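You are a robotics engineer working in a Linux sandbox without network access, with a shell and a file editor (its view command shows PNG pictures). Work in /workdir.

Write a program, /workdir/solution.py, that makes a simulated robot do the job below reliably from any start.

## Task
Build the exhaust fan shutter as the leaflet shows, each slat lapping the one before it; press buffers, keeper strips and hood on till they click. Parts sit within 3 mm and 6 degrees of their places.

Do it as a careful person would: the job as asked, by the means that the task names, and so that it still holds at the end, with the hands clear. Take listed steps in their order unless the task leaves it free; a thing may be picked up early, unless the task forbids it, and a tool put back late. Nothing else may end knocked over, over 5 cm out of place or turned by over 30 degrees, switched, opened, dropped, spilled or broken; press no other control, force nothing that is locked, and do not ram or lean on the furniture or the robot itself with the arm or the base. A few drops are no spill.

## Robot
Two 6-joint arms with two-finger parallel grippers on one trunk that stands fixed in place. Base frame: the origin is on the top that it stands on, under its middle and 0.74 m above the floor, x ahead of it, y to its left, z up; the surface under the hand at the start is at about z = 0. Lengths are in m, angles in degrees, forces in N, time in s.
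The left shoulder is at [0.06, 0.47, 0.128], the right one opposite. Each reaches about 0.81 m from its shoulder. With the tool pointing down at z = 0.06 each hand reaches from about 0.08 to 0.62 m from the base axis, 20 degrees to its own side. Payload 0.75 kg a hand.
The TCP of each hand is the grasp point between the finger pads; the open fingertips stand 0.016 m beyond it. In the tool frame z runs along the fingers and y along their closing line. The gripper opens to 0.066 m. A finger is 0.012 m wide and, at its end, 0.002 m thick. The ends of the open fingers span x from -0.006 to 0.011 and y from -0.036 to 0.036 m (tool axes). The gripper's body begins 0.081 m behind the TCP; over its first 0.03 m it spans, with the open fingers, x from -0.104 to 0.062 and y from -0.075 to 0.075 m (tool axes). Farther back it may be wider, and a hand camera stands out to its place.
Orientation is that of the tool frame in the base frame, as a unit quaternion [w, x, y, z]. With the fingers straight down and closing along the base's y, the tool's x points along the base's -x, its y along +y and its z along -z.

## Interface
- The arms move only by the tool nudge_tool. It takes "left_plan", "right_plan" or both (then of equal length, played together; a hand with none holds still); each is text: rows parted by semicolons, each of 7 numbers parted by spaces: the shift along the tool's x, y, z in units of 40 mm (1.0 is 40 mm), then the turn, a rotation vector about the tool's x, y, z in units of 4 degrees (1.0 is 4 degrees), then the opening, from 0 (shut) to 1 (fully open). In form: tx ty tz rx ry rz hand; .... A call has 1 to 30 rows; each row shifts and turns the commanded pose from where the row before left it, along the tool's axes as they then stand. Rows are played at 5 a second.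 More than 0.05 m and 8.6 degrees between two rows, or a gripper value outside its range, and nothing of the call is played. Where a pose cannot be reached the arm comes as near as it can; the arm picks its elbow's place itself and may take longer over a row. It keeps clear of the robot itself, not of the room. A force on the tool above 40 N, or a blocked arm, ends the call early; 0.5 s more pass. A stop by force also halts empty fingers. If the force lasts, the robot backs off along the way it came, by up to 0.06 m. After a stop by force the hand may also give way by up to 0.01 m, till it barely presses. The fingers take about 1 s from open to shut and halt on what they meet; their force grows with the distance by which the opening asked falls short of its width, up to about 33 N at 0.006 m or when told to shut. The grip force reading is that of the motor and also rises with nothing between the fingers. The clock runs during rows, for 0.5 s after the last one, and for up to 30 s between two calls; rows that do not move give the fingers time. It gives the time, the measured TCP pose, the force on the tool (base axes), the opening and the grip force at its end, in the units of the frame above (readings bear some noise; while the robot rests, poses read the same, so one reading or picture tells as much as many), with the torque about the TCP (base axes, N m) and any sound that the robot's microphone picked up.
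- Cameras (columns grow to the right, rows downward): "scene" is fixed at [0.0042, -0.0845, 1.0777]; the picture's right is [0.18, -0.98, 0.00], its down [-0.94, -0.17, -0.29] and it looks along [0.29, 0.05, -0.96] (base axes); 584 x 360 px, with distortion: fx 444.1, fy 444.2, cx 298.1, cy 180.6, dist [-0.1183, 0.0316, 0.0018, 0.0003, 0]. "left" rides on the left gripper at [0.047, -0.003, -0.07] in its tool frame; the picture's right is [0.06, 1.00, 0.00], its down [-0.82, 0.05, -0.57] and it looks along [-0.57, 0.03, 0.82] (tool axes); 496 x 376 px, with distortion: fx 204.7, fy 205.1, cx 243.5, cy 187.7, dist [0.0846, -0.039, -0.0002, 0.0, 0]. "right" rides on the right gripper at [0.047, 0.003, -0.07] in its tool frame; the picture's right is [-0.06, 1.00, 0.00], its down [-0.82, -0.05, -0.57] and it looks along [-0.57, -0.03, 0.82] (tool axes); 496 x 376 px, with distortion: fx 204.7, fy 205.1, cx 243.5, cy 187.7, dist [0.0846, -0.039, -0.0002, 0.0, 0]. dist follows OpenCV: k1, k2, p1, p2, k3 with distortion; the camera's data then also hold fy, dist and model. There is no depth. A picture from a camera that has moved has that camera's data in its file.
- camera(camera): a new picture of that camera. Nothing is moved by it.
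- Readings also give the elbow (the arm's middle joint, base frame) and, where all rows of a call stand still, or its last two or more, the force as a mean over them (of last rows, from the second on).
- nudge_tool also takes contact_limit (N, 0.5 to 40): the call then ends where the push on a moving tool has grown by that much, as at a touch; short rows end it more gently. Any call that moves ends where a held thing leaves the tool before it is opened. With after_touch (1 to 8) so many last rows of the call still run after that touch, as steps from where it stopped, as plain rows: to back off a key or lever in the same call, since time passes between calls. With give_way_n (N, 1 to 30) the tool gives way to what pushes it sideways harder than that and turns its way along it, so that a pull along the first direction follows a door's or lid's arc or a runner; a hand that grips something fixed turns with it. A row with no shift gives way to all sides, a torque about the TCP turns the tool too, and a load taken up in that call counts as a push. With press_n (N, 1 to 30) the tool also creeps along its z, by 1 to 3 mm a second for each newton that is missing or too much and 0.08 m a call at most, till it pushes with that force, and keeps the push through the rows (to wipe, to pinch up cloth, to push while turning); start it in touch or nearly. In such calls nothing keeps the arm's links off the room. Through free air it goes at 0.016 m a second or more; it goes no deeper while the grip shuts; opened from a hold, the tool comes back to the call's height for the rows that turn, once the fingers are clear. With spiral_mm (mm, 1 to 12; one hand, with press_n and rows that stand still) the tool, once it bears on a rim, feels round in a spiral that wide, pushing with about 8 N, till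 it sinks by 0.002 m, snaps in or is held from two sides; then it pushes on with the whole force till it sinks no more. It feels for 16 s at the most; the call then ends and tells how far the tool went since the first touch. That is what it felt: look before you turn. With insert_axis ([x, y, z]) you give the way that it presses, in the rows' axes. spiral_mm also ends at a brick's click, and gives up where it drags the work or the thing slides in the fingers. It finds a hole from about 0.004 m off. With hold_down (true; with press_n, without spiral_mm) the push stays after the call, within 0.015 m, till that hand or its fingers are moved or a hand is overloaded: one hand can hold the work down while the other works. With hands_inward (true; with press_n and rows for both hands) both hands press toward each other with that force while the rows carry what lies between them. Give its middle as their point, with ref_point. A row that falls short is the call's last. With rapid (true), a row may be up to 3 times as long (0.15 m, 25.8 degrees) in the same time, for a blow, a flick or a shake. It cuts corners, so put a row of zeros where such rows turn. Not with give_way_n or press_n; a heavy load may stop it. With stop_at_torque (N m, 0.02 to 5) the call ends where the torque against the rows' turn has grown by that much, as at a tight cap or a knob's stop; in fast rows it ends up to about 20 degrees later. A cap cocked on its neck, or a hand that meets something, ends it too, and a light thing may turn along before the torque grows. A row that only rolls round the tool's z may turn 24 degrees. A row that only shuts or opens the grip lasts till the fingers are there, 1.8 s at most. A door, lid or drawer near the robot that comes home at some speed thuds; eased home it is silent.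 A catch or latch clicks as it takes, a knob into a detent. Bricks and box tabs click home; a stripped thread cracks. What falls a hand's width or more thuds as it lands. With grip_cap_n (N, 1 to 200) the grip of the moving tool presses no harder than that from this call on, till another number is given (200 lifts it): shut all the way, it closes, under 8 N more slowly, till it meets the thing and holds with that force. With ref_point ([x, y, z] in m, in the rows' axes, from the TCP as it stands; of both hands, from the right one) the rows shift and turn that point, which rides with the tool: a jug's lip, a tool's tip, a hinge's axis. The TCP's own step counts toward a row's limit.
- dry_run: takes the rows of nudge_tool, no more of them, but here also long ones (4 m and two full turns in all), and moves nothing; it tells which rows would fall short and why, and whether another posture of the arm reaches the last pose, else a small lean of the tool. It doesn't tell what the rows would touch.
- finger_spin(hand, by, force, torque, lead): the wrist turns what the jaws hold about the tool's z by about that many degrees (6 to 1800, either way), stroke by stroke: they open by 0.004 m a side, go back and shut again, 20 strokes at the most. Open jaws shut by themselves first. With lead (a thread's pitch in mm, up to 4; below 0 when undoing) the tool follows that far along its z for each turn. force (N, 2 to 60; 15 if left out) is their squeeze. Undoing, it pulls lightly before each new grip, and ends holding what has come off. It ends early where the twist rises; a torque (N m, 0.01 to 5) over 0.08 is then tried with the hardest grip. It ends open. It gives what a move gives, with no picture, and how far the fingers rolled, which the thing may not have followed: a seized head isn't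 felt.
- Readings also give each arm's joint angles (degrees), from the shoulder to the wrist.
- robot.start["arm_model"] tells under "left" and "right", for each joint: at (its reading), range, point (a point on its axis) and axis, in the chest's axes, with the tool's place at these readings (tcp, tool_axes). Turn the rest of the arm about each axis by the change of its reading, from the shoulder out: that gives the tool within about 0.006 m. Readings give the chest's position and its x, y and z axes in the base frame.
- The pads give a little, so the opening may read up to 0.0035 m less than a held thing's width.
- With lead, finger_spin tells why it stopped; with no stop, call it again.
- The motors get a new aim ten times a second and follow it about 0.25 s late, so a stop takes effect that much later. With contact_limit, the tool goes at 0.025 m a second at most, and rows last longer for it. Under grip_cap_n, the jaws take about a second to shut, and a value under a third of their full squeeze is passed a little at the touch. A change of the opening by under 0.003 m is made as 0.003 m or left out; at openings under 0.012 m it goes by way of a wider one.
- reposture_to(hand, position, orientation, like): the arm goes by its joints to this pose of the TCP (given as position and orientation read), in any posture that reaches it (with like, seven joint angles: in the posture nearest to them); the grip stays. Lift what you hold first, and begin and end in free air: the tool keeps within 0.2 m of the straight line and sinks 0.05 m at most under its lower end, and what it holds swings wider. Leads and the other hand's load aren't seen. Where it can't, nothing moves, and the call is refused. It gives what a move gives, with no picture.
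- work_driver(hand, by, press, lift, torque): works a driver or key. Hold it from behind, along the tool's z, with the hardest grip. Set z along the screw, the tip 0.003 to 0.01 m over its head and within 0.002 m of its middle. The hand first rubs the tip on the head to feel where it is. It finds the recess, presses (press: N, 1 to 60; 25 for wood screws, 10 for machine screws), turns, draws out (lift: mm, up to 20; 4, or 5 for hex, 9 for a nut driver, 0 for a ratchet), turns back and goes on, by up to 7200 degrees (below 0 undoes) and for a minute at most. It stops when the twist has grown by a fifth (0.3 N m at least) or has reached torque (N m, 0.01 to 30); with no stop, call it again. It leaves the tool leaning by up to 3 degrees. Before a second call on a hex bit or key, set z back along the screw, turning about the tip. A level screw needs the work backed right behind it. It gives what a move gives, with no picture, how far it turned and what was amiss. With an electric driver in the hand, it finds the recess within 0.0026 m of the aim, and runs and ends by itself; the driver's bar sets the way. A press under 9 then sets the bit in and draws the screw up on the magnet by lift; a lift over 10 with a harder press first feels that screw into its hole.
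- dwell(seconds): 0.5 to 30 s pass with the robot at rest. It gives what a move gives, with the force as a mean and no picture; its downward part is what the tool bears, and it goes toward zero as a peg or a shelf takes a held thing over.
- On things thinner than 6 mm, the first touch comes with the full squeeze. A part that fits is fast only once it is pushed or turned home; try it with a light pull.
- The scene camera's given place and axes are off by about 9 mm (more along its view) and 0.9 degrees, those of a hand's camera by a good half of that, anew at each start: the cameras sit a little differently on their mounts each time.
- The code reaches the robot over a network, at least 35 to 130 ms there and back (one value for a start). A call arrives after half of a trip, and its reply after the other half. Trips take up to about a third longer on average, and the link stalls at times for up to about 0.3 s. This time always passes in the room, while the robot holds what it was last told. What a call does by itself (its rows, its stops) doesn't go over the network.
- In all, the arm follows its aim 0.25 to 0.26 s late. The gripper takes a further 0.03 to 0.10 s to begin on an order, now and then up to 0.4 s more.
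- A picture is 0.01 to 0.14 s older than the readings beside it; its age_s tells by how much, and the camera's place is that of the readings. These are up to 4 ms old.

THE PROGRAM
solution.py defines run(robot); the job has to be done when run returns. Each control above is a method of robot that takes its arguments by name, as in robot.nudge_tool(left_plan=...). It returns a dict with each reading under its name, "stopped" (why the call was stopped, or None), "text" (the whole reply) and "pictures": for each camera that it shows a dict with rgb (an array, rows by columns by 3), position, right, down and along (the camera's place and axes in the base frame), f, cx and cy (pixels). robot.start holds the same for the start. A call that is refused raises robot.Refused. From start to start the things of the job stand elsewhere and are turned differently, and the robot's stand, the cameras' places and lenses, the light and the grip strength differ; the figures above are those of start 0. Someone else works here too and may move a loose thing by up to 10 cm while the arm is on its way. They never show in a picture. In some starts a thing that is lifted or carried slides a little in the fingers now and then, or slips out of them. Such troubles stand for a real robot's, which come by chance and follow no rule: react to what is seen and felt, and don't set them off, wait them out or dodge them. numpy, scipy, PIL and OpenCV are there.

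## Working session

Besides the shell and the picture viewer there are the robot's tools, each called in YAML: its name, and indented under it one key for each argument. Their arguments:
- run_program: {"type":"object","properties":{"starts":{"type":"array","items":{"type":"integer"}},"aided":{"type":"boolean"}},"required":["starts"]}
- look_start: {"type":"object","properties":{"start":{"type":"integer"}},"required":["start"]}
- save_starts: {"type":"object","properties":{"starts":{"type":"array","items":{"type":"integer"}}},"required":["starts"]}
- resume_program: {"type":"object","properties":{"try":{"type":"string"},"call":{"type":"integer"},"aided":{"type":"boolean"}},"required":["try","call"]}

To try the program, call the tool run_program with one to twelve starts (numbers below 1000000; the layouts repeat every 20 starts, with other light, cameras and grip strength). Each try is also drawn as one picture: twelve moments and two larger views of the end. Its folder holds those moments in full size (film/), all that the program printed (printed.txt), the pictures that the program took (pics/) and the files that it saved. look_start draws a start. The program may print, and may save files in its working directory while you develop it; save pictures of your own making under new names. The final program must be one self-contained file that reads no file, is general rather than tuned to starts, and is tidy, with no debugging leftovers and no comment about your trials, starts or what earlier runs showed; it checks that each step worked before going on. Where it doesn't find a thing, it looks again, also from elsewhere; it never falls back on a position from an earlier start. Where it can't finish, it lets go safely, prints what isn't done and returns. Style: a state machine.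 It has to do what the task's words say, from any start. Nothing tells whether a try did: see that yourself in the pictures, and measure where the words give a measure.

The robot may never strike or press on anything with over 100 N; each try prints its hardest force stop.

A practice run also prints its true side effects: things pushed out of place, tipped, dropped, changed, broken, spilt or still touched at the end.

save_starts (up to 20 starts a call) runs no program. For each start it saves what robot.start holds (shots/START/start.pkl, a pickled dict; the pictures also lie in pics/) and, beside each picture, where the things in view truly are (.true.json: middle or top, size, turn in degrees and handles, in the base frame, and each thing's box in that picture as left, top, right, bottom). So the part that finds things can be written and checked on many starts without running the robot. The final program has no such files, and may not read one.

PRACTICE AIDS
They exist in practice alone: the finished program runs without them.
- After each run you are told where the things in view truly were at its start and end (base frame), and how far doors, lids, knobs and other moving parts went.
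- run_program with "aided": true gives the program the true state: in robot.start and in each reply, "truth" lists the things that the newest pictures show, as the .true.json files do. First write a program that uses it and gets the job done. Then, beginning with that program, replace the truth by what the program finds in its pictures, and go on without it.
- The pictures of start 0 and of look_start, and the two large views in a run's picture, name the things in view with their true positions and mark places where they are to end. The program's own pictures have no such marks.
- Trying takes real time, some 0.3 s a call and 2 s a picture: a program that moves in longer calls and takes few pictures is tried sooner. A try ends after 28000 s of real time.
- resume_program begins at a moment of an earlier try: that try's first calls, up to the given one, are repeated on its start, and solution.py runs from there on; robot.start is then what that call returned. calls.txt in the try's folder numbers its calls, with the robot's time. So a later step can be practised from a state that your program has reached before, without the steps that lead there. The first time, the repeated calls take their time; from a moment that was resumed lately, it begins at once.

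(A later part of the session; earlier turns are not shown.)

```bash
cd /workdir && cat src/geom.py src/kin.py src/shape.py src/body.py src/world.py
```

```text
import itertools
from types import SimpleNamespace

import cv2
import numpy as np
from scipy.linalg import block_diag, eigh
from scipy.ndimage import distance_transform_edt, minimum_filter1d
from scipy.spatial.transform import Rotation

MM = 0.001
X, Y, Z = np.eye(3)


def unit(v):
    return v / np.linalg.norm(v, axis=-1, keepdims=True)


def rot(vector):
    return Rotation.from_rotvec(vector).as_matrix()


def turn(axis, degrees):
    return rot(np.radians(degrees) * np.asarray(axis, float))


def rotvec(R):
    return Rotation.from_matrix(R).as_rotvec()


def pose(R=None, p=(0, 0, 0)):
    T = np.eye(4)
    if R is not None:
        T[:3, :3] = R
    T[:3, 3] = p
    return T


def inv(T):
    return pose(T[:3, :3].T, -T[:3, :3].T @ T[:3, 3])


def apply(T, points):
    return np.asarray(points) @ T[:3, :3].T + T[:3, 3]


def nudged(T, d):
    """T shifted by d[:3] and turned by d[3:] about its own origin, both in the outer axes."""
    return pose(rot(d[3:]) @ T[:3, :3], T[:3, 3] + d[:3])


def gap(A, B):
    """The six numbers d for which nudged(B, d) is A."""
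    return np.r_[A[:3, 3] - B[:3, 3], rotvec(A[:3, :3] @ B[:3, :3].T)]


def skew(v):
    return np.array([[0, -v[2], v[1]], [v[2], 0, -v[0]], [-v[1], v[0], 0]])


def raised(T, height):
    return pose(p=(0, 0, height)) @ T


def angle(a, b):
    """The angle between two directions, in degrees."""
    return np.degrees(np.arccos(np.clip(unit(a) @ unit(b), -1, 1)))


def heading(T):
    """The direction of a pose's x axis seen from above, in degrees."""
    return np.degrees(np.arctan2(T[1, 0], T[0, 0]))


def wrap(degrees):
    return (degrees + 180) % 360 - 180


def note(*words):  #DEV
    note.out(*words)  #DEV
note.out = lambda *words: None  #DEV
from src.geom import *

JOINTS = [0, 1, 3, 4, 5, 6]
DOWN = np.diag([-1.0, 1.0, -1.0])


class Chain:
    """An arm's joints as the robot describes them. Angles are in radians."""

    def __init__(self, model, chest):
        self.zero = np.radians(model["at"])[JOINTS]
        self.range = np.radians(model["range"])[JOINTS]
        self.points = np.array(model["point"])[JOINTS] + chest
        self.axes = unit(np.array(model["axis"])[JOINTS])
        self.cross = np.array([skew(a) for a in self.axes])
        self.tool = pose(Rotation.from_matrix(np.array(model["tool_axes"]).T).as_matrix(), np.array(model["tcp"]) + chest)

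    def links(self, q):
        """The tool's pose, and a point and the direction of each joint's axis."""
        R, p, points, axes = np.eye(3), np.zeros(3), [], []
        for turned, point, axis, K in zip(q - self.zero, self.points, self.axes, self.cross):
            points.append(R @ point + p)
            axes.append(R @ axis)
            R = R @ (np.eye(3) + np.sin(turned) * K + (1 - np.cos(turned)) * K @ K)
            p = points[-1] - R @ point
        return pose(R, p) @ self.tool, np.array(points), np.array(axes)

    def forward(self, q):
        return self.links(q)[0]

    def jacobian(self, q):
        T, points, axes = self.links(q)
        return np.c_[np.cross(axes, T[:3, 3] - points), axes].T

    def inverse(self, T, q):
        """The joint angles near q that bring the tool to T, or None."""
        weight = np.array([1, 1, 1, 0.2, 0.2, 0.2])
        for _ in range(25):
            now, points, axes = self.links(q)
            miss = gap(T, now) * weight
            if np.abs(miss).max() < 1e-6:
                return q
            J = np.c_[np.cross(axes, now[:3, 3] - points), axes].T * weight[:, None]
            step = np.linalg.solve(J.T @ J + 1e-6 * np.eye(6), J.T @ miss)
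            q = q + step * min(1, 0.5 / np.abs(step).max())
        return None

    def weight_torque(self, q):
        """The torque of the arm's own weight about each joint."""
        T, p, axes = self.links(q)
        masses = [(1, (p[1] + p[2]) / 2, 0.8), (2, (p[2] + p[3]) / 2, 0.35), (3, (p[3] + p[4]) / 2, 0.35),
                  (5, T[:3, 3] - 0.11 * T[:3, 2], 0.7)]
        return sum((np.arange(6) <= link) * (axes * np.cross(at - p, -9.81 * kg * Z)).sum(1) for link, at, kg in masses)
from src.geom import *


def prism(axis, low, high, profile, tint):
    """A convex profile, given in the two axes that follow `axis`, drawn out along it. Lengths are in mm."""
    profile = np.array(profile, float)
    n = len(profile)
    corners = np.zeros((2 * n, 3))
    corners[:, [(axis + 1) % 3, (axis + 2) % 3]] = np.tile(profile, (2, 1))
    corners[:, axis] = np.repeat(sorted((low, high)), n)
    corners *= MM
    along, i = np.eye(3)[axis], np.arange(n)
    normals = unit(np.cross(corners[(i + 1) % n] - corners[i], along))
    normals *= np.sign(((corners[i] - corners.mean(0)) * normals).sum(1))[:, None]
    normals = np.vstack([normals, -along, along])
    edges = np.vstack([np.c_[i, (i + 1) % n, i, [n] * n], np.c_[n + i, n + (i + 1) % n, i, [n + 1] * n],
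                       np.c_[i, n + i, i, (i - 1) % n]])
    return SimpleNamespace(corners=corners, normals=normals, levels=(corners @ normals.T).max(0), edges=edges, tint=tint)


def box(x0, x1, y0, y1, z0, z1, tint):
    return prism(2, z0, z1, [(x0, y0), (x1, y0), (x1, y1), (x0, y1)], tint)


def rod(axis, low, high, a, b, radius, tint, sides=12):
    around = np.arange(sides) * 2 * np.pi / sides
    radius *= (1 + 1 / np.cos(np.pi / sides)) / 2
    return prism(axis, low, high, np.c_[a + radius * np.cos(around), b + radius * np.sin(around)], tint)


def moved(solid, T):
    corners, normals = apply(T, solid.corners), solid.normals @ T[:3, :3].T
    return SimpleNamespace(corners=corners, normals=normals, levels=(corners @ normals.T).max(0), edges=solid.edges, tint=solid.tint)


class Shape:
    """A thing's form as a union of convex solids, with what is needed to foretell its edges in a picture."""

    def __init__(self, solids, spacing=4.0):
        self.spacing = spacing
        faces = max(len(s.levels) for s in solids)
        self.tint = solids[0].tint
        self.tints = np.array([s.tint for s in solids] + [""])
        self.normals = np.array([np.resize(s.normals, (faces, 3)) for s in solids])
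        self.levels = np.array([np.resize(s.levels, faces) for s in solids])
        self.corners = np.vstack([s.corners for s in solids])
        self.low = np.array([s.corners.min(0) for s in solids])
        self.high = np.array([s.corners.max(0) for s in solids])
        self.heads, self.tails = (np.vstack([s.corners[s.edges[:, k]] for s in solids]) for k in (0, 1))
        self.faces = [np.vstack([s.normals[s.edges[:, k]] for s in solids]) for k in (2, 3)]
        self.owner = np.concatenate([[i] * len(s.edges) for i, s in enumerate(solids)])

    def clearance(self, points):
        """Roughly how far outside the shape each point lies; below zero inside it."""
        near = np.all((self.low < points.max(0) + 0.01) & (self.high > points.min(0) - 0.01), 1)
        if not near.any():
            return np.full(len(points), 0.01)
        return (self.normals[near] @ points.T - self.levels[near, :, None]).max(1).min(0)

    def cast(self, eye, rays, shrink=0.0):
        """For each ray: how far along it the shape is met, which solid is met, and the normal there."""
        with np.errstate(all="ignore"):
            a, b = (self.low + min(shrink, 0) - eye) / rays[:, None], (self.high - min(shrink, 0) - eye) / rays[:, None]
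            ray, solid = np.nonzero(np.minimum(a, b).max(2) <= np.maximum(a, b).min(2))
            slope = np.einsum("nkj,nj->nk", self.normals[solid], rays[ray])
            reach = (self.levels - shrink - self.normals @ eye)[solid] / slope
        enter = np.where(slope < 0, reach, -np.inf)
        face, enter, leave = enter.argmax(1), enter.max(1), np.where(slope >= 0, reach, np.inf).min(1)
        hits = np.nonzero((enter < leave) & (enter > 0))[0]
        hits = hits[np.argsort(-enter[hits])]
        depth, met, normal = np.full(len(rays), 9.0), np.full(len(rays), -1), np.zeros((len(rays), 3))
        depth[ray[hits]], met[ray[hits]] = enter[hits], solid[hits]
        normal[ray[hits]] = self.normals[solid[hits], face[hits]]
        return depth, met, normal

    def edges(self, eye, spacing):
        """Points on the edges that show from `eye`, about `spacing` radians apart.

        Returns the points, the way across each edge (one radian long, outward at a rim), and whether it is a rim:
        a place where the shape's own tint ends."""
        front = [((eye - self.heads) * n).sum(1) > 0 for n in self.faces]
        sharp = (self.faces[0] * self.faces[1]).sum(1) < 0.8
        edge = np.nonzero((front[0] != front[1]) | (front[0] & front[1] & sharp))[0]
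        span, sight = self.tails - self.heads, (self.tails + self.heads) / 2 - eye
        length = (np.linalg.norm(np.cross(span, sight), axis=1) / (sight * sight).sum(1))[edge]
        count = np.floor(length / spacing + edge * 0.618 % 1).astype(int)
        edge = np.repeat(edge, count)
        share = (np.arange(len(edge)) - np.repeat(np.cumsum(count) - count, count) + 0.5) / np.repeat(count, count)
        points = self.heads[edge] + span[edge] * share[:, None]
        rays = points - eye
        across = unit(np.cross(rays, span[edge])) * np.linalg.norm(rays, axis=1)[:, None]
        sides = [rays - 0.003 * across, rays + 0.003 * across]
        (depth0, met0, normal0), (depth1, met1, normal1) = (self.cast(eye, s) for s in sides)
        step = np.abs(((sides[0] * depth0[:, None] - sides[1] * depth1[:, None]) * normal0).sum(1)) > 1.2 * MM
        tint0, tint1 = self.tints[met0], self.tints[met1]
        shows = (self.cast(eye, rays, 0.05 * MM)[0] > 0.998) & ((met0 == self.owner[edge]) | (met1 == self.owner[edge]))
        shows &= ((normal0 * normal1).sum(1) < 0.8) | step | (tint0 != tint1)
        rim = (tint0 == self.tint) != (tint1 == self.tint)
        across[tint0 != self.tint] *= -1
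        self.last = (edge[shows], share[shows])  #DEV
        return points[shows], across[shows], rim[shows]
from src.kin import *
from src.view import *

FULL_OPENING = 0.066
TIP = 0.016
USUAL_LOAD = np.array([0, 4.5, 3, 0, 0, 0])
# Spread of an arm's unknown errors: joint offsets, give under its weight, place of its base, place of its camera.
ERROR_SPREAD = np.r_[np.radians([1.0, 1.5, 1.5, 3.0, 3.0, 3.0]), np.radians([0.3, 0.3, 1.0, 1.0]),
                     [3 * MM] * 3, np.radians([0.3] * 2), [1.2 * MM] * 3, np.radians([0.5] * 3)]


class Fingers:
    """The outline of the two open fingers in the tool's axes, in the manner of a Shape."""

    tint, spacing = "black", 4.0
    OUTLINE = np.array([(15.1, 14.4, -14), (8.8, 2.3, 16), (-0.95, 0, 16), (-17.65, 4.6, -30)]) * MM

    @classmethod
    def edges(cls, eye, spacing):
        share = np.linspace(0.07, 0.95, 16)[:, None]
        points, across = [], []
        for side in (-1, 1):
            outline = (cls.OUTLINE + Y * FULL_OPENING / 2) * (1, side, 1)
            for head, tail in (outline[:2], outline[2:]):
                points.append(head + (tail - head) * share)
                rays = points[-1] - eye
                across.append(side * unit(np.cross(rays, tail - head)) * np.linalg.norm(rays, axis=1)[:, None])
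        return np.vstack(points), np.vstack(across), np.ones(4 * len(share), bool)

    @classmethod
    def covers(cls, opening):
        """Closed outlines round all that the fingers and their knuckles hide from the camera."""
        finger = [(11, 2, 17.5), (9, -1, 17.5), (-2, -1, 17.5), (-10.3, 1, -6), (-18.7, 3, -30), (-27, 3, -54), (0, 0.5, -82),
                  (22, 27, -44), (16.4, 14.6, -14)]
        knuckle = [(32, 8, -51), (32.3, 19.5, -52), (30.5, 24.5, -54), (26, 27, -57), (22, 27.5, -60), (19, 29, -70),
                   (10, 34, -79), (10, 2, -79)]
        return [(np.array(outline) * MM + Y * opening / 2) * (1, side, 1) for outline in (finger, knuckle) for side in (-1, 1)]


class Body:
    """Where an arm's fingers and camera truly are, given its readings."""

    def __init__(self, start, side):
        self.side = side
        self.chain = Chain(start["arm_model"][side], start["chest position"])
        self.gain = colour_gain(start["pictures"][side]["rgb"])
        self.told_mount = inv(self.read_pose(start)) @ self.told_camera(start["pictures"][side])
        self.mount = self.told_mount
        self.errors = np.zeros(len(ERROR_SPREAD))

    def read_pose(self, reply):
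        w, x, y, z = reply[self.side + "_orientation"]
        return pose(Rotation.from_quat([x, y, z, w]).as_matrix(), reply[self.side + "_position"])

    @staticmethod
    def told_camera(picture):
        axes = np.c_[picture["right"], picture["down"], picture["along"]]
        return pose(Rotation.from_matrix(axes).as_matrix(), picture["position"])

    def joints(self, reply):
        """The joint angles of a reply, refined by the finer reading of the tool's pose."""
        q = np.radians(reply[self.side + "_joint angles"])[JOINTS]
        weight = np.repeat([1 / (0.1 * MM), 1 / np.radians(0.04)], 3)
        J, miss = self.chain.jacobian(q) * weight[:, None], gap(self.read_pose(reply), self.chain.forward(q)) * weight
        return q + np.linalg.solve(J.T @ J + np.eye(6) / np.radians(0.1) ** 2, J.T @ miss)

    def find_fingers(self, picture):
        """Learns from the open fingers in a picture how the camera sits on the hand."""
        view = View(picture, self.gain)
        found = view.fit(Fingers, inv(self.told_mount), np.diag(np.repeat([6 * MM, np.radians(0.3)], 3) ** 2))
        if found:
            self.mount = inv(found.T)
        return found

    def offsets(self, q, errors):
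        return errors[:6] + np.r_[0, errors[6:10], 0] * (self.chain.weight_torque(q) - USUAL_LOAD)

    def ends(self, errors):
        base = nudged(pose(p=self.chain.points[1]), np.r_[errors[10:15], 0]) @ pose(p=-self.chain.points[1])
        return base, nudged(np.eye(4), errors[15:])

    def tool(self, q, errors=None):
        errors = self.errors if errors is None else errors
        base, hand = self.ends(errors)
        return base @ self.chain.forward(q + self.offsets(q, errors)) @ hand

    def camera(self, q, errors=None):
        return self.tool(q, errors) @ self.mount

    def view(self, picture, reply):
        """A picture as a View, with the stance of the arm that took it."""
        view = View(picture, self.gain)
        for outline in Fingers.covers(reply[self.side + "_gripper_width"]):
            view.hide(apply(inv(self.mount), outline))
        q = self.joints(reply)
        camera = self.camera(q)
        slopes = np.array([gap(self.camera(q, self.errors + d), camera) for d in 1e-5 * np.eye(len(self.errors))]).T / 1e-5
        view.stance = SimpleNamespace(body=self, q=q, slopes=slopes)
        return view
from src.body import *

# What one picture's reckoned camera pose may be off by, however well the arm's errors are known.
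VIEW_NOISE = np.diag(np.repeat([0.4 * MM, np.radians(0.12)], 3) ** 2)
SHAPE_NOISE = np.diag(np.repeat([0.3 * MM, np.radians(0.2)], 3) ** 2)


def spread(shift, height, tilt, yaw):
    """The covariance of a pose, from its uncertainties in mm and degrees."""
    return np.diag(np.r_[np.array([shift, shift, height]) * MM, np.radians([tilt, tilt, yaw])] ** 2)


def both(R):
    return np.kron(np.eye(2), R)


class Place:
    """Where a thing stands for as long as nothing moves it."""

    def __init__(self, T, doubt):
        self.T, self.guess, self.doubt, self.cov, self.slot = T, T, doubt, doubt, None


class World:
    """Estimates the arms' errors and the places of things together, from all that the cameras have seen."""

    def __init__(self, bodies):
        self.bodies, self.places, self.sightings = bodies, [], []
        self.cov = np.diag(np.tile(ERROR_SPREAD, len(bodies)) ** 2)

    def columns(self, stance):
        return len(ERROR_SPREAD) * self.bodies.index(stance.body) + np.arange(len(ERROR_SPREAD))

    def model(self, stance, place):
        """A place's pose in the camera's axes, its slopes by the arm's errors and by the place, and its noise."""
        camera = stance.body.camera(stance.q)
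        into = both(camera[:3, :3].T)
        lever = np.eye(6)
        lever[:3, 3:] = -skew(place.T[:3, 3] - camera[:3, 3])
        return inv(camera) @ place.T, np.c_[-into @ lever @ stance.slopes, into], into @ lever @ VIEW_NOISE @ lever.T @ into.T

    def expect(self, view, place):
        """A place's pose in the camera's axes, and the covariance of that."""
        T, slopes, noise = self.model(view.stance, place)
        columns = self.columns(view.stance)
        if place.slot is None:
            cov = block_diag(self.cov[np.ix_(columns, columns)], place.doubt)
        else:
            columns = np.r_[columns, place.slot]
            cov = self.cov[np.ix_(columns, columns)]
        return T, slopes @ cov @ slopes.T + noise

    def add(self, view, place, fit):
        if place.slot is None:
            place.slot = len(self.bodies) * len(ERROR_SPREAD) + 6 * len(self.places) + np.arange(6)
            self.places.append(place)
        self.sightings.append((view.stance, place, fit))
        self.solve()

    def solve(self):
        count = len(self.bodies) * len(ERROR_SPREAD)
        for turn_number in range(5):
            normal = block_diag(np.diag(np.tile(ERROR_SPREAD, len(self.bodies)) ** -2), *(np.linalg.inv(p.doubt) for p in self.places))
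            pull = normal @ np.concatenate([-b.errors for b in self.bodies] + [gap(p.guess, p.T) for p in self.places])
            for stance, place, fit in self.sightings:
                T, slopes, noise = self.model(stance, place)
                miss = gap(fit.measured, T)
                weight = np.linalg.solve(fit.information @ (noise + SHAPE_NOISE) + np.eye(6), fit.information)
                fit.chi = miss @ weight @ miss  #DEV
                if turn_number or fit is not self.sightings[-1][2]:
                    weight = weight / (1 + miss @ weight @ miss / 25)
                columns = np.r_[self.columns(stance), place.slot]
                normal[np.ix_(columns, columns)] += slopes.T @ weight @ slopes
                pull[columns] += slopes.T @ weight @ miss
            self.cov = np.linalg.inv(normal)
            step = self.cov @ pull
            for body, part in zip(self.bodies, np.split(step[:count], len(self.bodies))):
                body.errors = body.errors + part
            for place in self.places:
                place.T, place.cov = nudged(place.T, step[place.slot]), self.cov[np.ix_(place.slot, place.slot)]
            if turn_number and np.abs(step).max() < 1e-3:
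                break
```

```bash
cd /workdir && cat src/view.py src/parts.py
```

```text
from src.shape import *

MAT_COLOUR = np.array([105.0, 120.0, 98.0])


def ramp(x, zero, one):
    return np.clip((x - zero) / (one - zero), 0, 1)


def colour_gain(rgb):
    """The factors that bring a camera's colours to those in which the tints below are given."""
    pixels = cv2.blur(rgb, (3, 3))[::3, ::3].reshape(-1, 3) + 1.0
    red, blue = np.log(pixels[:, 0] / pixels[:, 1]), np.log(pixels[:, 2] / pixels[:, 1])
    mat = (red < -0.05) & (red > -0.28) & (blue < -0.05) & (blue > -0.35) & (pixels[:, 1] > 60)
    return MAT_COLOUR / np.median(pixels[mat], 0) if mat.sum() > 300 else np.ones(3)


def leverage(jac):
    """Weights, 1 on average, that let a few short edges count as much as many long ones."""
    weight = np.ones(len(jac))
    for _ in range(2):
        share = ((jac @ np.linalg.inv((jac.T * weight) @ jac / len(jac) + 0.5 * np.eye(6))) * jac).sum(1) + 1e-6
        weight = np.clip(weight * share / (weight * share).mean(), 0.2, 8)
    return weight / weight.mean()


def worth(fit):
    """How well a fit explains its picture: about 0.9 where it is the right one."""
    return 0 if fit is None else (2 * fit.match + fit.weakest + fit.colour - 0.01 * fit.strain ** 2) / 4


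class View:
    """One picture of a hand's camera. Points and poses here are in the camera's own axes."""

    def __init__(self, picture, gain):
        self.rgb = picture["rgb"]
        self.focal = np.array([picture["f"], picture["fy"]])
        self.centre = np.array([picture["cx"], picture["cy"]]) - 0.5
        self.dist = np.array(picture["dist"], float)
        self.image = cv2.GaussianBlur((self.rgb * gain).astype(np.float32), (0, 0), 0.6)
        self.free = np.zeros(self.rgb.shape[:2], np.uint8)
        self.free[3:-3, 3:-3] = 1
        self.maps, self.stance = {}, None

    @property
    def camera(self):
        """The camera's pose in the base frame, as well as it is known by now."""
        return self.stance.body.camera(self.stance.q)

    def project(self, points):
        x, y = (points[..., k] / np.maximum(points[..., 2], 1e-4) for k in (0, 1))
        r2 = np.minimum(x * x + y * y, 2.8)
        k1, k2, p1, p2, k3 = self.dist
        gain = 1 + r2 * (k1 + r2 * (k2 + r2 * k3)) + 2 * p1 * np.clip(y, -2, 2) + 2 * p2 * np.clip(x, -2, 2)
        pixels = np.stack([x * gain + p2 * r2, y * gain + p1 * r2], -1) * self.focal + self.centre
        return np.where(points[..., 2:] > 0.005, np.clip(pixels, -5000, 5000), -5000)

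    def rays(self, pixels):
        K = np.array([[self.focal[0], 0, self.centre[0]], [0, self.focal[1], self.centre[1]], [0, 0, 1]])
        flat = cv2.undistortPointsIter(np.array(pixels, float).reshape(-1, 1, 2), K, self.dist, None, None, (3, 30, 1e-9))
        return np.c_[flat[:, 0], np.ones(len(flat))]

    def hide(self, outline):
        points = np.linspace(outline, np.roll(outline, -1, 0), 4, endpoint=False, axis=1).reshape(-1, 3)
        cv2.fillPoly(self.free, [np.round(self.project(points)).astype(np.int32)], 0)

    def hide_round(self, points):
        if points[:, 2].min() > 0.01:
            cv2.fillConvexPoly(self.free, cv2.convexHull(np.round(self.project(points)).astype(np.int32)), 0)

    @staticmethod
    def read(image, pixels, method=cv2.INTER_LINEAR):
        if pixels.size == 0:
            return np.zeros(pixels.shape[:-1] + image.shape[2:])
        grid = pixels.astype(np.float32).reshape(len(pixels), -1, 2)
        return cv2.remap(image, grid, None, method).reshape(pixels.shape[:-1] + image.shape[2:])

    def shows(self, pixels):
        return self.read(self.free, pixels, cv2.INTER_NEAREST) > 0

    def tint(self, name, blur=0.0):
        """How well each pixel fits a tint, from 0 to 1."""
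        if (name, blur) not in self.maps:
            r, g, b = np.moveaxis(self.image, 2, 0)
            red, blue = np.log((r + 8) / (g + 8)), np.log((b + 8) / (g + 8))
            if blur:
                found = cv2.GaussianBlur(self.tint(name), (0, 0), blur)
            elif name == "pale":
                found = ramp(red, -0.07, -0.02) * ramp(red, 0.19, 0.13) * ramp(g, 50, 75) * ramp(blue, -0.42, -0.32)
            elif name == "dark":
                found = ramp(red, 0.2, 0.13) * ramp(g, 170, 130) * ramp(blue, -0.22, -0.15)
                found = ramp(red, -0.10, -0.05) * np.maximum(found, ramp(g, 45, 32) * ramp(red, 0.7, 0.55))
            elif name == "black":
                found = ramp(g, 75, 50)
            elif name == "green":
                found = ramp(red, -0.24, -0.36)
            elif name == "mat":
                found = ramp(red, -0.03, -0.07) * ramp(red, -0.32, -0.26) * ramp(g, 30, 45)
            elif name == "red":
                found = ramp(red, 0.5, 0.8) * ramp(red + blue, 0.1, 0.35)
            else:
                found = ramp(red, 0.12, 0.18) * ramp(red, 0.62, 0.52) * ramp(blue, -0.25, -0.33)
            self.maps[name, blur] = found.astype(np.float32)
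        return self.maps[name, blur]

    def edges(self, shape, T, blockers, spacing):
        """The edge points of a shape at T that no blocker hides, in its own axes. A blocker with no place rides on the shape."""
        points, across, rim = shape.edges(inv(T)[:3, 3], spacing / self.focal[0])
        seen = self.shows(self.project(apply(T, points)))
        for other, place in blockers:
            place = T if place is None else place
            eye = inv(place)[:3, 3]
            seen &= other.cast(eye, apply(inv(place) @ T, points) - eye, -0.7 * MM)[0] > 1
        return points[seen], across[seen] / self.focal[0], rim[seen]

    def search(self, shape, T, spread, blockers, rng):
        """A few shifts of T, drawn within the covariance `spread`, at which the rims part the tint from the rest."""
        points, across, rim = self.edges(shape, T, blockers, shape.spacing)
        if rim.sum() < 8:
            return []
        root = np.linalg.cholesky(spread + 1e-12 * np.eye(6))
        jac = self.jacobian(T, points[rim], across[rim])[0] @ root
        picks = np.searchsorted(np.cumsum(leverage(jac)), (np.arange(90) + 0.5) / 90 * len(jac))
        points, across, jac = points[rim][picks] @ T[:3, :3].T, across[rim][picks] @ T[:3, :3].T, jac[picks]
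        draws = rng.normal(size=(1500, 6)) * rng.uniform(0.3, 1.5, (1500, 1))
        for blur in (4.0, 3.0, 2.0, 1.2, 1.2):
            shifts = draws @ root.T
            turned = Rotation.from_rotvec(shifts[:, 3:]).as_matrix().transpose(0, 2, 1)
            inner, outer = (self.project((points + s * (blur + 0.5) * across) @ turned + (T[:3, 3] + shifts[:, None, :3]))
                            for s in (-1, 1))
            image = self.tint(shape.tint, blur * 0.7)
            contrast = (self.read(image, inner) - self.read(image, outer)) * (self.shows(inner) & self.shows(outer))
            best = np.argsort(0.006 * (draws ** 2).sum(1) - contrast.mean(1))
            kept = []
            for draw in draws[best[:150]]:
                if all(np.abs(jac @ (draw - other)).mean() > 0.7 * blur for other in kept) and len(kept) < 10:
                    kept.append(draw)
            local = np.linalg.cholesky(np.linalg.inv(jac.T @ jac / len(jac) / (0.6 * blur) ** 2 + 6 * np.eye(6)))
            draws = np.vstack([kept] + [k + rng.normal(size=(n, 6)) @ local.T * rng.uniform(0.3, 1, (n, 1))
                                        for k, n in zip(kept, (200, 120, 80) + (40,) * 7)])
        return [root @ draw for draw in kept[:3]]

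    def jacobian(self, T, points, across):
        """How each edge moves across itself (px) as T is nudged; also its pixels and its normals there."""
        at = apply(T, points)
        pixels = self.project(at)
        along = unit(self.project(at + 1e-4 * unit(np.cross(at, across @ T[:3, :3].T))) - pixels)
        normals = along[:, ::-1] * (1, -1)
        normals *= np.sign(((self.project(at + across @ T[:3, :3].T) - pixels) * normals).sum(1))[:, None]
        slope = np.stack([((self.project(at + 1e-5 * axis) - pixels) * normals).sum(1) / 1e-5 for axis in (X, Y, Z)], 1)
        return np.c_[slope, np.cross(at - T[:3, 3], slope)], pixels, normals

    def steps(self, pixels, normals, rim, tint, reach):
        """Where along each normal the colour makes a step, and how likely each step is the edge sought."""
        offsets = np.arange(-reach - 1, reach + 1.01, 0.5)
        line = pixels[:, None] + normals[:, None] * offsets[:, None]
        colours = sum(self.read(self.image, line + k * normals[:, None, ::-1] * (1, -1), cv2.INTER_CUBIC) for k in (-1, 0, 1)) / 3
        slope = np.linalg.norm(colours[:, 2:] - colours[:, :-2], axis=2)
        before, here, after = slope[:, :-2], slope[:, 1:-1], slope[:, 2:]
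        peak = (here > before) & (here >= after) & self.shows(line[:, 2:-2])
        where = offsets[2:-2] + peak * 0.25 * (before - after) / np.minimum(before - 2 * here + after, -1e-6)
        weight = peak * ramp(here / (colours[:, 2:-2].mean(2) + 40), 0.025, 0.11)
        inside = self.read(self.tint(tint), line[:, 2:-2] - 1.8 * normals[:, None])
        return where, weight * np.where(rim[:, None], 0.15 + 0.85 * inside, 1)

    def refine(self, shape, T0, spread, blockers, shift):
        """Pulls the shape's edges, from T0 nudged by `shift`, onto the picture's."""
        T, prior = nudged(T0, shift), np.linalg.inv(spread + 1e-12 * np.eye(6))
        scale = np.repeat([3 * MM, np.radians(3)], 3)
        for widths in ((2.5, 2.0, 1.5, 1.2), (1.2, 1.0, 0.8, 0.8)):
            points, across, rim = self.edges(shape, T, blockers, shape.spacing)
            if len(points) < 8:
                return None
            jac, pixels, normals = self.jacobian(T, points, across)
            where, weight = self.steps(pixels, normals, rim, shape.tint, 2 * widths[0] + 1)
            worth = leverage(jac * scale) * np.where(rim, 1, 0.6)
            step, pull = np.zeros(6), prior @ gap(T0, T)
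            for width in widths:
                like = weight * np.exp(-0.5 * ((where - (jac @ step)[:, None]) / width) ** 2)
                total = like.sum(1)
                found, trust = (like * where).sum(1) / (total + 1e-9), total / (total + 0.15)
                weighted = jac.T * trust * worth / max(1, len(jac) / 50) / (0.6 * width) ** 2
                step = np.linalg.solve(weighted @ jac + prior, weighted @ found + pull)
            alone = step + np.linalg.solve(weighted @ jac + 0.02 * prior, weighted @ (found - jac @ step))
            T, measured = nudged(T, step), nudged(T, alone)
        miss, worth = gap(T, T0), worth / worth.sum()
        close = np.minimum(1.15 * trust, 1) * np.exp(-0.5 * ((found - jac @ step) / 1.2) ** 2)
        inside = self.read(self.tint(shape.tint), pixels + normals * (jac @ step - 1.5)[:, None])
        slack = 0.3 * np.diag(scale ** -2)
        weakest = eigh((jac.T * worth * close) @ jac + slack, (jac.T * worth) @ jac + slack, eigvals_only=True)[0]
        return SimpleNamespace(T=T, measured=measured, information=weighted @ jac, count=len(jac), match=worth @ close,
                               weakest=weakest, colour=(worth * rim) @ inside / (worth @ rim + 1e-9),
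                               strain=np.sqrt(miss @ prior @ miss))

    def fit(self, shape, T, spread, blockers=(), enough=0.0):
        """The pose near T, within the covariance `spread`, at which the shape best explains the picture; or None.

        While the best fit is not worth `enough`, it starts again from a little way to each side."""
        shifts = [np.zeros(6)]
        if np.sqrt(np.trace(spread[:3, :3]) + 0.08 ** 2 * np.trace(spread[3:, 3:])) / T[2, 3] * self.focal[0] > 2:
            shifts += self.search(shape, T, spread, blockers, np.random.default_rng(0))
        best = max((self.refine(shape, T, spread, blockers, shift) for shift in shifts), key=worth)
        for reach in (2 * MM, 4 * MM):
            if best and worth(best) < enough:
                shifts = [gap(best.T, T) + side * reach * spread[k] / spread[k, k] for k in (0, 1) for side in (-1, 1)]
                best = max([best] + [self.refine(shape, T, spread, blockers, shift) for shift in shifts], key=worth)
        return best
from src.world import *

# The parts, in mm. Each has x along its length and z up; the frame has y from the sill to the head.
POCKETS = -46.3 + 28.1 * np.arange(5)
WALL_TOP = 34
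BOARD_TOP = 9 * MM


def frame_solids():
    solids = [box(-70.1, 70.1, -96, -70.2, 1.5, 19, "pale"), box(-70.1, 70.1, 74.1, 96, 1.5, WALL_TOP, "pale")]
    for s in (-1, 1):
        solids += [box(82.2 * s, 90.1 * s, -96, 96, 1.5, WALL_TOP, "pale"), box(90.1 * s, 106 * s, -96, 96, 1.5, 3.9, "pale"),
                   box(70.1 * s, 82.2 * s, -96, 96, 1.5, 25.7, "pale"), box(63.4 * s, 70.1 * s, -70.2, 74.1, 1.5, 3.6, "pale")]
        starts = [[(y + 4.9, WALL_TOP), (y + 3, 29.7), (y + 3, 25.7)] for y in np.r_[-99, POCKETS]]
        ends = [[(y - 3, 25.7), (y - 3, 29.7), (y - 4.9, WALL_TOP)] for y in POCKETS] + [[(96, 25.7), (96, WALL_TOP)]]
        solids += [prism(0, 70.1 * s, 82.2 * s, a + b, "pale") for a, b in zip(starts, ends)]
        solids += [rod(2, WALL_TOP, 43.2, x * s, y, 2.65, "pale") for x, y in ((81, -80.1), (81, 80.1), (45, 86.1))]
        solids += [rod(2, 19, 26.3, 40 * s, -79.3, 2.3, "pale")] + [rod(2, 3.9, 4, 98.1 * s, y, 2.8, "black") for y in (-80, 80)]
    return solids


def rectangle(y0, y1, z0, z1):
    return [(0, y, z) for y in (y0, y1) for z in (z0, z1)]


def placed(x, y, z, R=None):
    return pose(R, np.array([x, y, z]) * MM)


def handle(section, offsets, clear, R=np.eye(3), bite=1.5):
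    """Where a part can be gripped: its cross-section, how far from its middle, how far the fingertips stay off its foot,
    and how far past its widest place they go at the least."""
    return SimpleNamespace(section=np.array(section) @ R.T * MM, axis=R[:, 0], offsets=np.array(offsets) * MM, clear=clear * MM,
                           bite=bite * MM)


class Kind:
    """A kind of part.

    rests: the ways in which it can lie, each with how unusual that is; wobble: by how many degrees it may lie off a rest
    (roll, pitch); twins: turns that change nothing about it; ends: its points that have to meet the frame; entry: the
    height over its seat at which they first can; play: how far off they may then be; pegs: the places on its top that are
    pressed; pins: its black points."""

    def __init__(self, name, solids, spacing, handles, rests, wobble, twins, ends, entry=0, play=0.9, pegs=(), pins=()):
        self.name, self.solids, self.shape, self.handles = name, solids, Shape(solids, spacing), handles
        self.rests, self.wobble, self.twins, self.entry = rests, wobble, [pose(R) for R in twins], entry * MM
        self.play = play
        self.ends, self.pegs, self.pins = (np.reshape(points, (-1, 3)) * MM for points in (ends, pegs, pins))
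        low, high = self.shape.corners.min(0), self.shape.corners.max(0)
        self.middle, self.size = (low + high) / 2, high - low
        self.corners = np.array(list(itertools.product(*zip(low, high))))

    def outline(self, margin):
        return self.corners + margin * np.sign(self.corners - self.middle)


def rolls(*ways):
    return [(turn(Z, yaw) @ turn(X, roll), odd) for roll, odd in ways for yaw in (0, 180)]


SAME = [np.eye(3)]
HALF_TURN = [np.eye(3), turn(Z, 180)]
FRAME = Kind(
    "frame", frame_solids(), 4.0,
    handles=[handle(rectangle(74.1, 96, 0, WALL_TOP), [0, 20, -20], 11)]
    + [handle(rectangle(70.1, 90.1, 0, WALL_TOP), [0], 11, turn(Z, yaw)) for yaw in (-90, 90)],
    rests=[(turn(Z, yaw), 0) for yaw in (0, 90, 180, 270)], wobble=(1.5, 1.5), twins=SAME, ends=[(0, 90, 0), (0, -90, 0)])
SCREEN = Kind(
    "insect screen",
    [box(61 * s, 68.6 * s, -70.7, 70.7, 0, 4, "green") for s in (-1, 1)] + [box(-61, 61, 63 * s, 70.7 * s, 0, 4, "green") for s in (-1, 1)]
    + [box(-61, 61, -5.85, 5.85, 3.5, 16, "green"), box(-61, 61, -63, 63, 3, 3.5, "mesh")], 4.0,
    handles=[handle(rectangle(-6, 6, 4, 16), [18], 2.5)],
    rests=[(turn(Z, yaw), 0) for yaw in (0, 90)], wobble=(4, 4), twins=HALF_TURN, ends=[(68, 70, 0), (-68, -70, 0)], entry=30, play=1.4)
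BUFFER_BODY = rod(2, 0.12, 11.88, 0, 0, 5.88, "red", 16)
BUFFER = Kind(
    "buffer", [BUFFER_BODY], 1.5,
    handles=[handle(BUFFER_BODY.corners / MM @ R, offsets, clear, R)
             for R, offsets, clear in [(turn(Z, yaw), [0], 3.3) for yaw in range(0, 180, 20)] + [(turn(Y, 90), [0, 2.5, -2.5], 1.8)]],
    rests=[(np.eye(3), 0)] + [(turn(Z, yaw) @ turn(Y, 90), 0.02) for yaw in range(0, 180, 45)], wobble=(0.5, 0.5),
    twins=[turn(Z, yaw) for yaw in range(0, 360, 30)], ends=[(0, 0, 0)], entry=7.5, pegs=[(0, 0, 12)])
SLAT = Kind(
    "slat", [box(-68.7, 68.7, -18.4, 16.4, -3.1, -1.3, "pale"), box(-68.7, 68.7, -18.4, -16.9, -1.3, 7, "pale"),
             rod(0, -68.7, 68.7, 15.4, -4.3, 2.95, "grey")] + [rod(0, 68.7 * s, 80.5 * s, 15.4, -4.3, 2.25, "black") for s in (-1, 1)], 3.0,
    handles=[handle([(0, -18.4, -3.1), (0, 15.4, -7.3), (0, 18.4, -4.3), (0, -18.4, 7)], [28, 36, 20, 58], 2.2)],
    rests=rolls((0, 0), (165, 0.15)), wobble=(6, 4), twins=SAME, ends=[(80, 15.4, -4.3), (-80, 15.4, -4.3)], entry=7, play=1.3,
    pins=[(75, 15.4, -4.3), (-75, 15.4, -4.3)])
KEEPER = Kind(
    "keeper strip", [box(-88, 88, -8.95, 8.95, 0, 12, "dark")]
    + [rod(2, z, z + 0.1, 80.2 * s, 0, 3.6, "black") for s in (-1, 1) for z in (-0.1, 12)], 3.0,
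    handles=[handle(rectangle(-9, 9, 0, 12), [38, 46, 18, 10, 70], 3)],
    rests=[(np.eye(3), 0)] + rolls((90, 0.1)), wobble=(5, 4), twins=HALF_TURN, ends=[(80, 0, 0), (-80, 0, 0)], entry=9,
    pegs=[(72, 0, 12), (-72, 0, 12)])
HOOD = Kind(
    "hood", [box(-69, 69, -9, 9, 0, 9.8, "pale"), box(-69, 69, 5.75, 8.9, 9.8, 22.9, "pale"),
             prism(0, -69, 69, [(8.9, 22.9), (1.4, 36), (-1.75, 36), (5.75, 22.9)], "pale")]
    + [rod(2, z, z + 0.1, 45 * s, 0, 3.45, "black") for s in (-1, 1) for z in (-0.1, 9.8)], 3.0,
    handles=[handle([(0, y, z) for y, z in ((-9, 0), (9, 0), (8.9, 22.9), (1.4, 36), (-1.75, 36), (-9, 9.8))], [24, 34, 14, 46, 60], 3, bite=3.5)],
    rests=rolls((0, 0), (98, 0), (118, 0), (-100, 0.05)), wobble=(8, 4), twins=SAME, ends=[(45, 0, 0), (-45, 0, 0)], entry=9,
    pegs=[(45, 0, 36), (-45, 0, 36)])
STRIPS = (SLAT, KEEPER, HOOD)


def slat_pose(pocket, height, roll):
    return placed(0, pocket, height, turn(X, -roll)) @ placed(0, -15.4, 4.3)


def seat(kind, T, release=None):
    """A part's place in the frame's axes, and the pose at which the fingers let go of it."""
    return SimpleNamespace(kind=kind, T=T, release=T if release is None else release)


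# In the leaflet's order.
SEATS = ([seat(SCREEN, placed(0, 1.95, 3.8))] + [seat(BUFFER, placed(x, -79.3, 19)) for x in (40, -40)]
         + [seat(SLAT, slat_pose(y, 28, 4), slat_pose(y, 30.5, 6)) for y in POCKETS]
         + [seat(KEEPER, placed(x, 0, WALL_TOP, turn(Z, 90))) for x in (81, -81)] + [seat(HOOD, placed(0, 86.1, WALL_TOP))])
```

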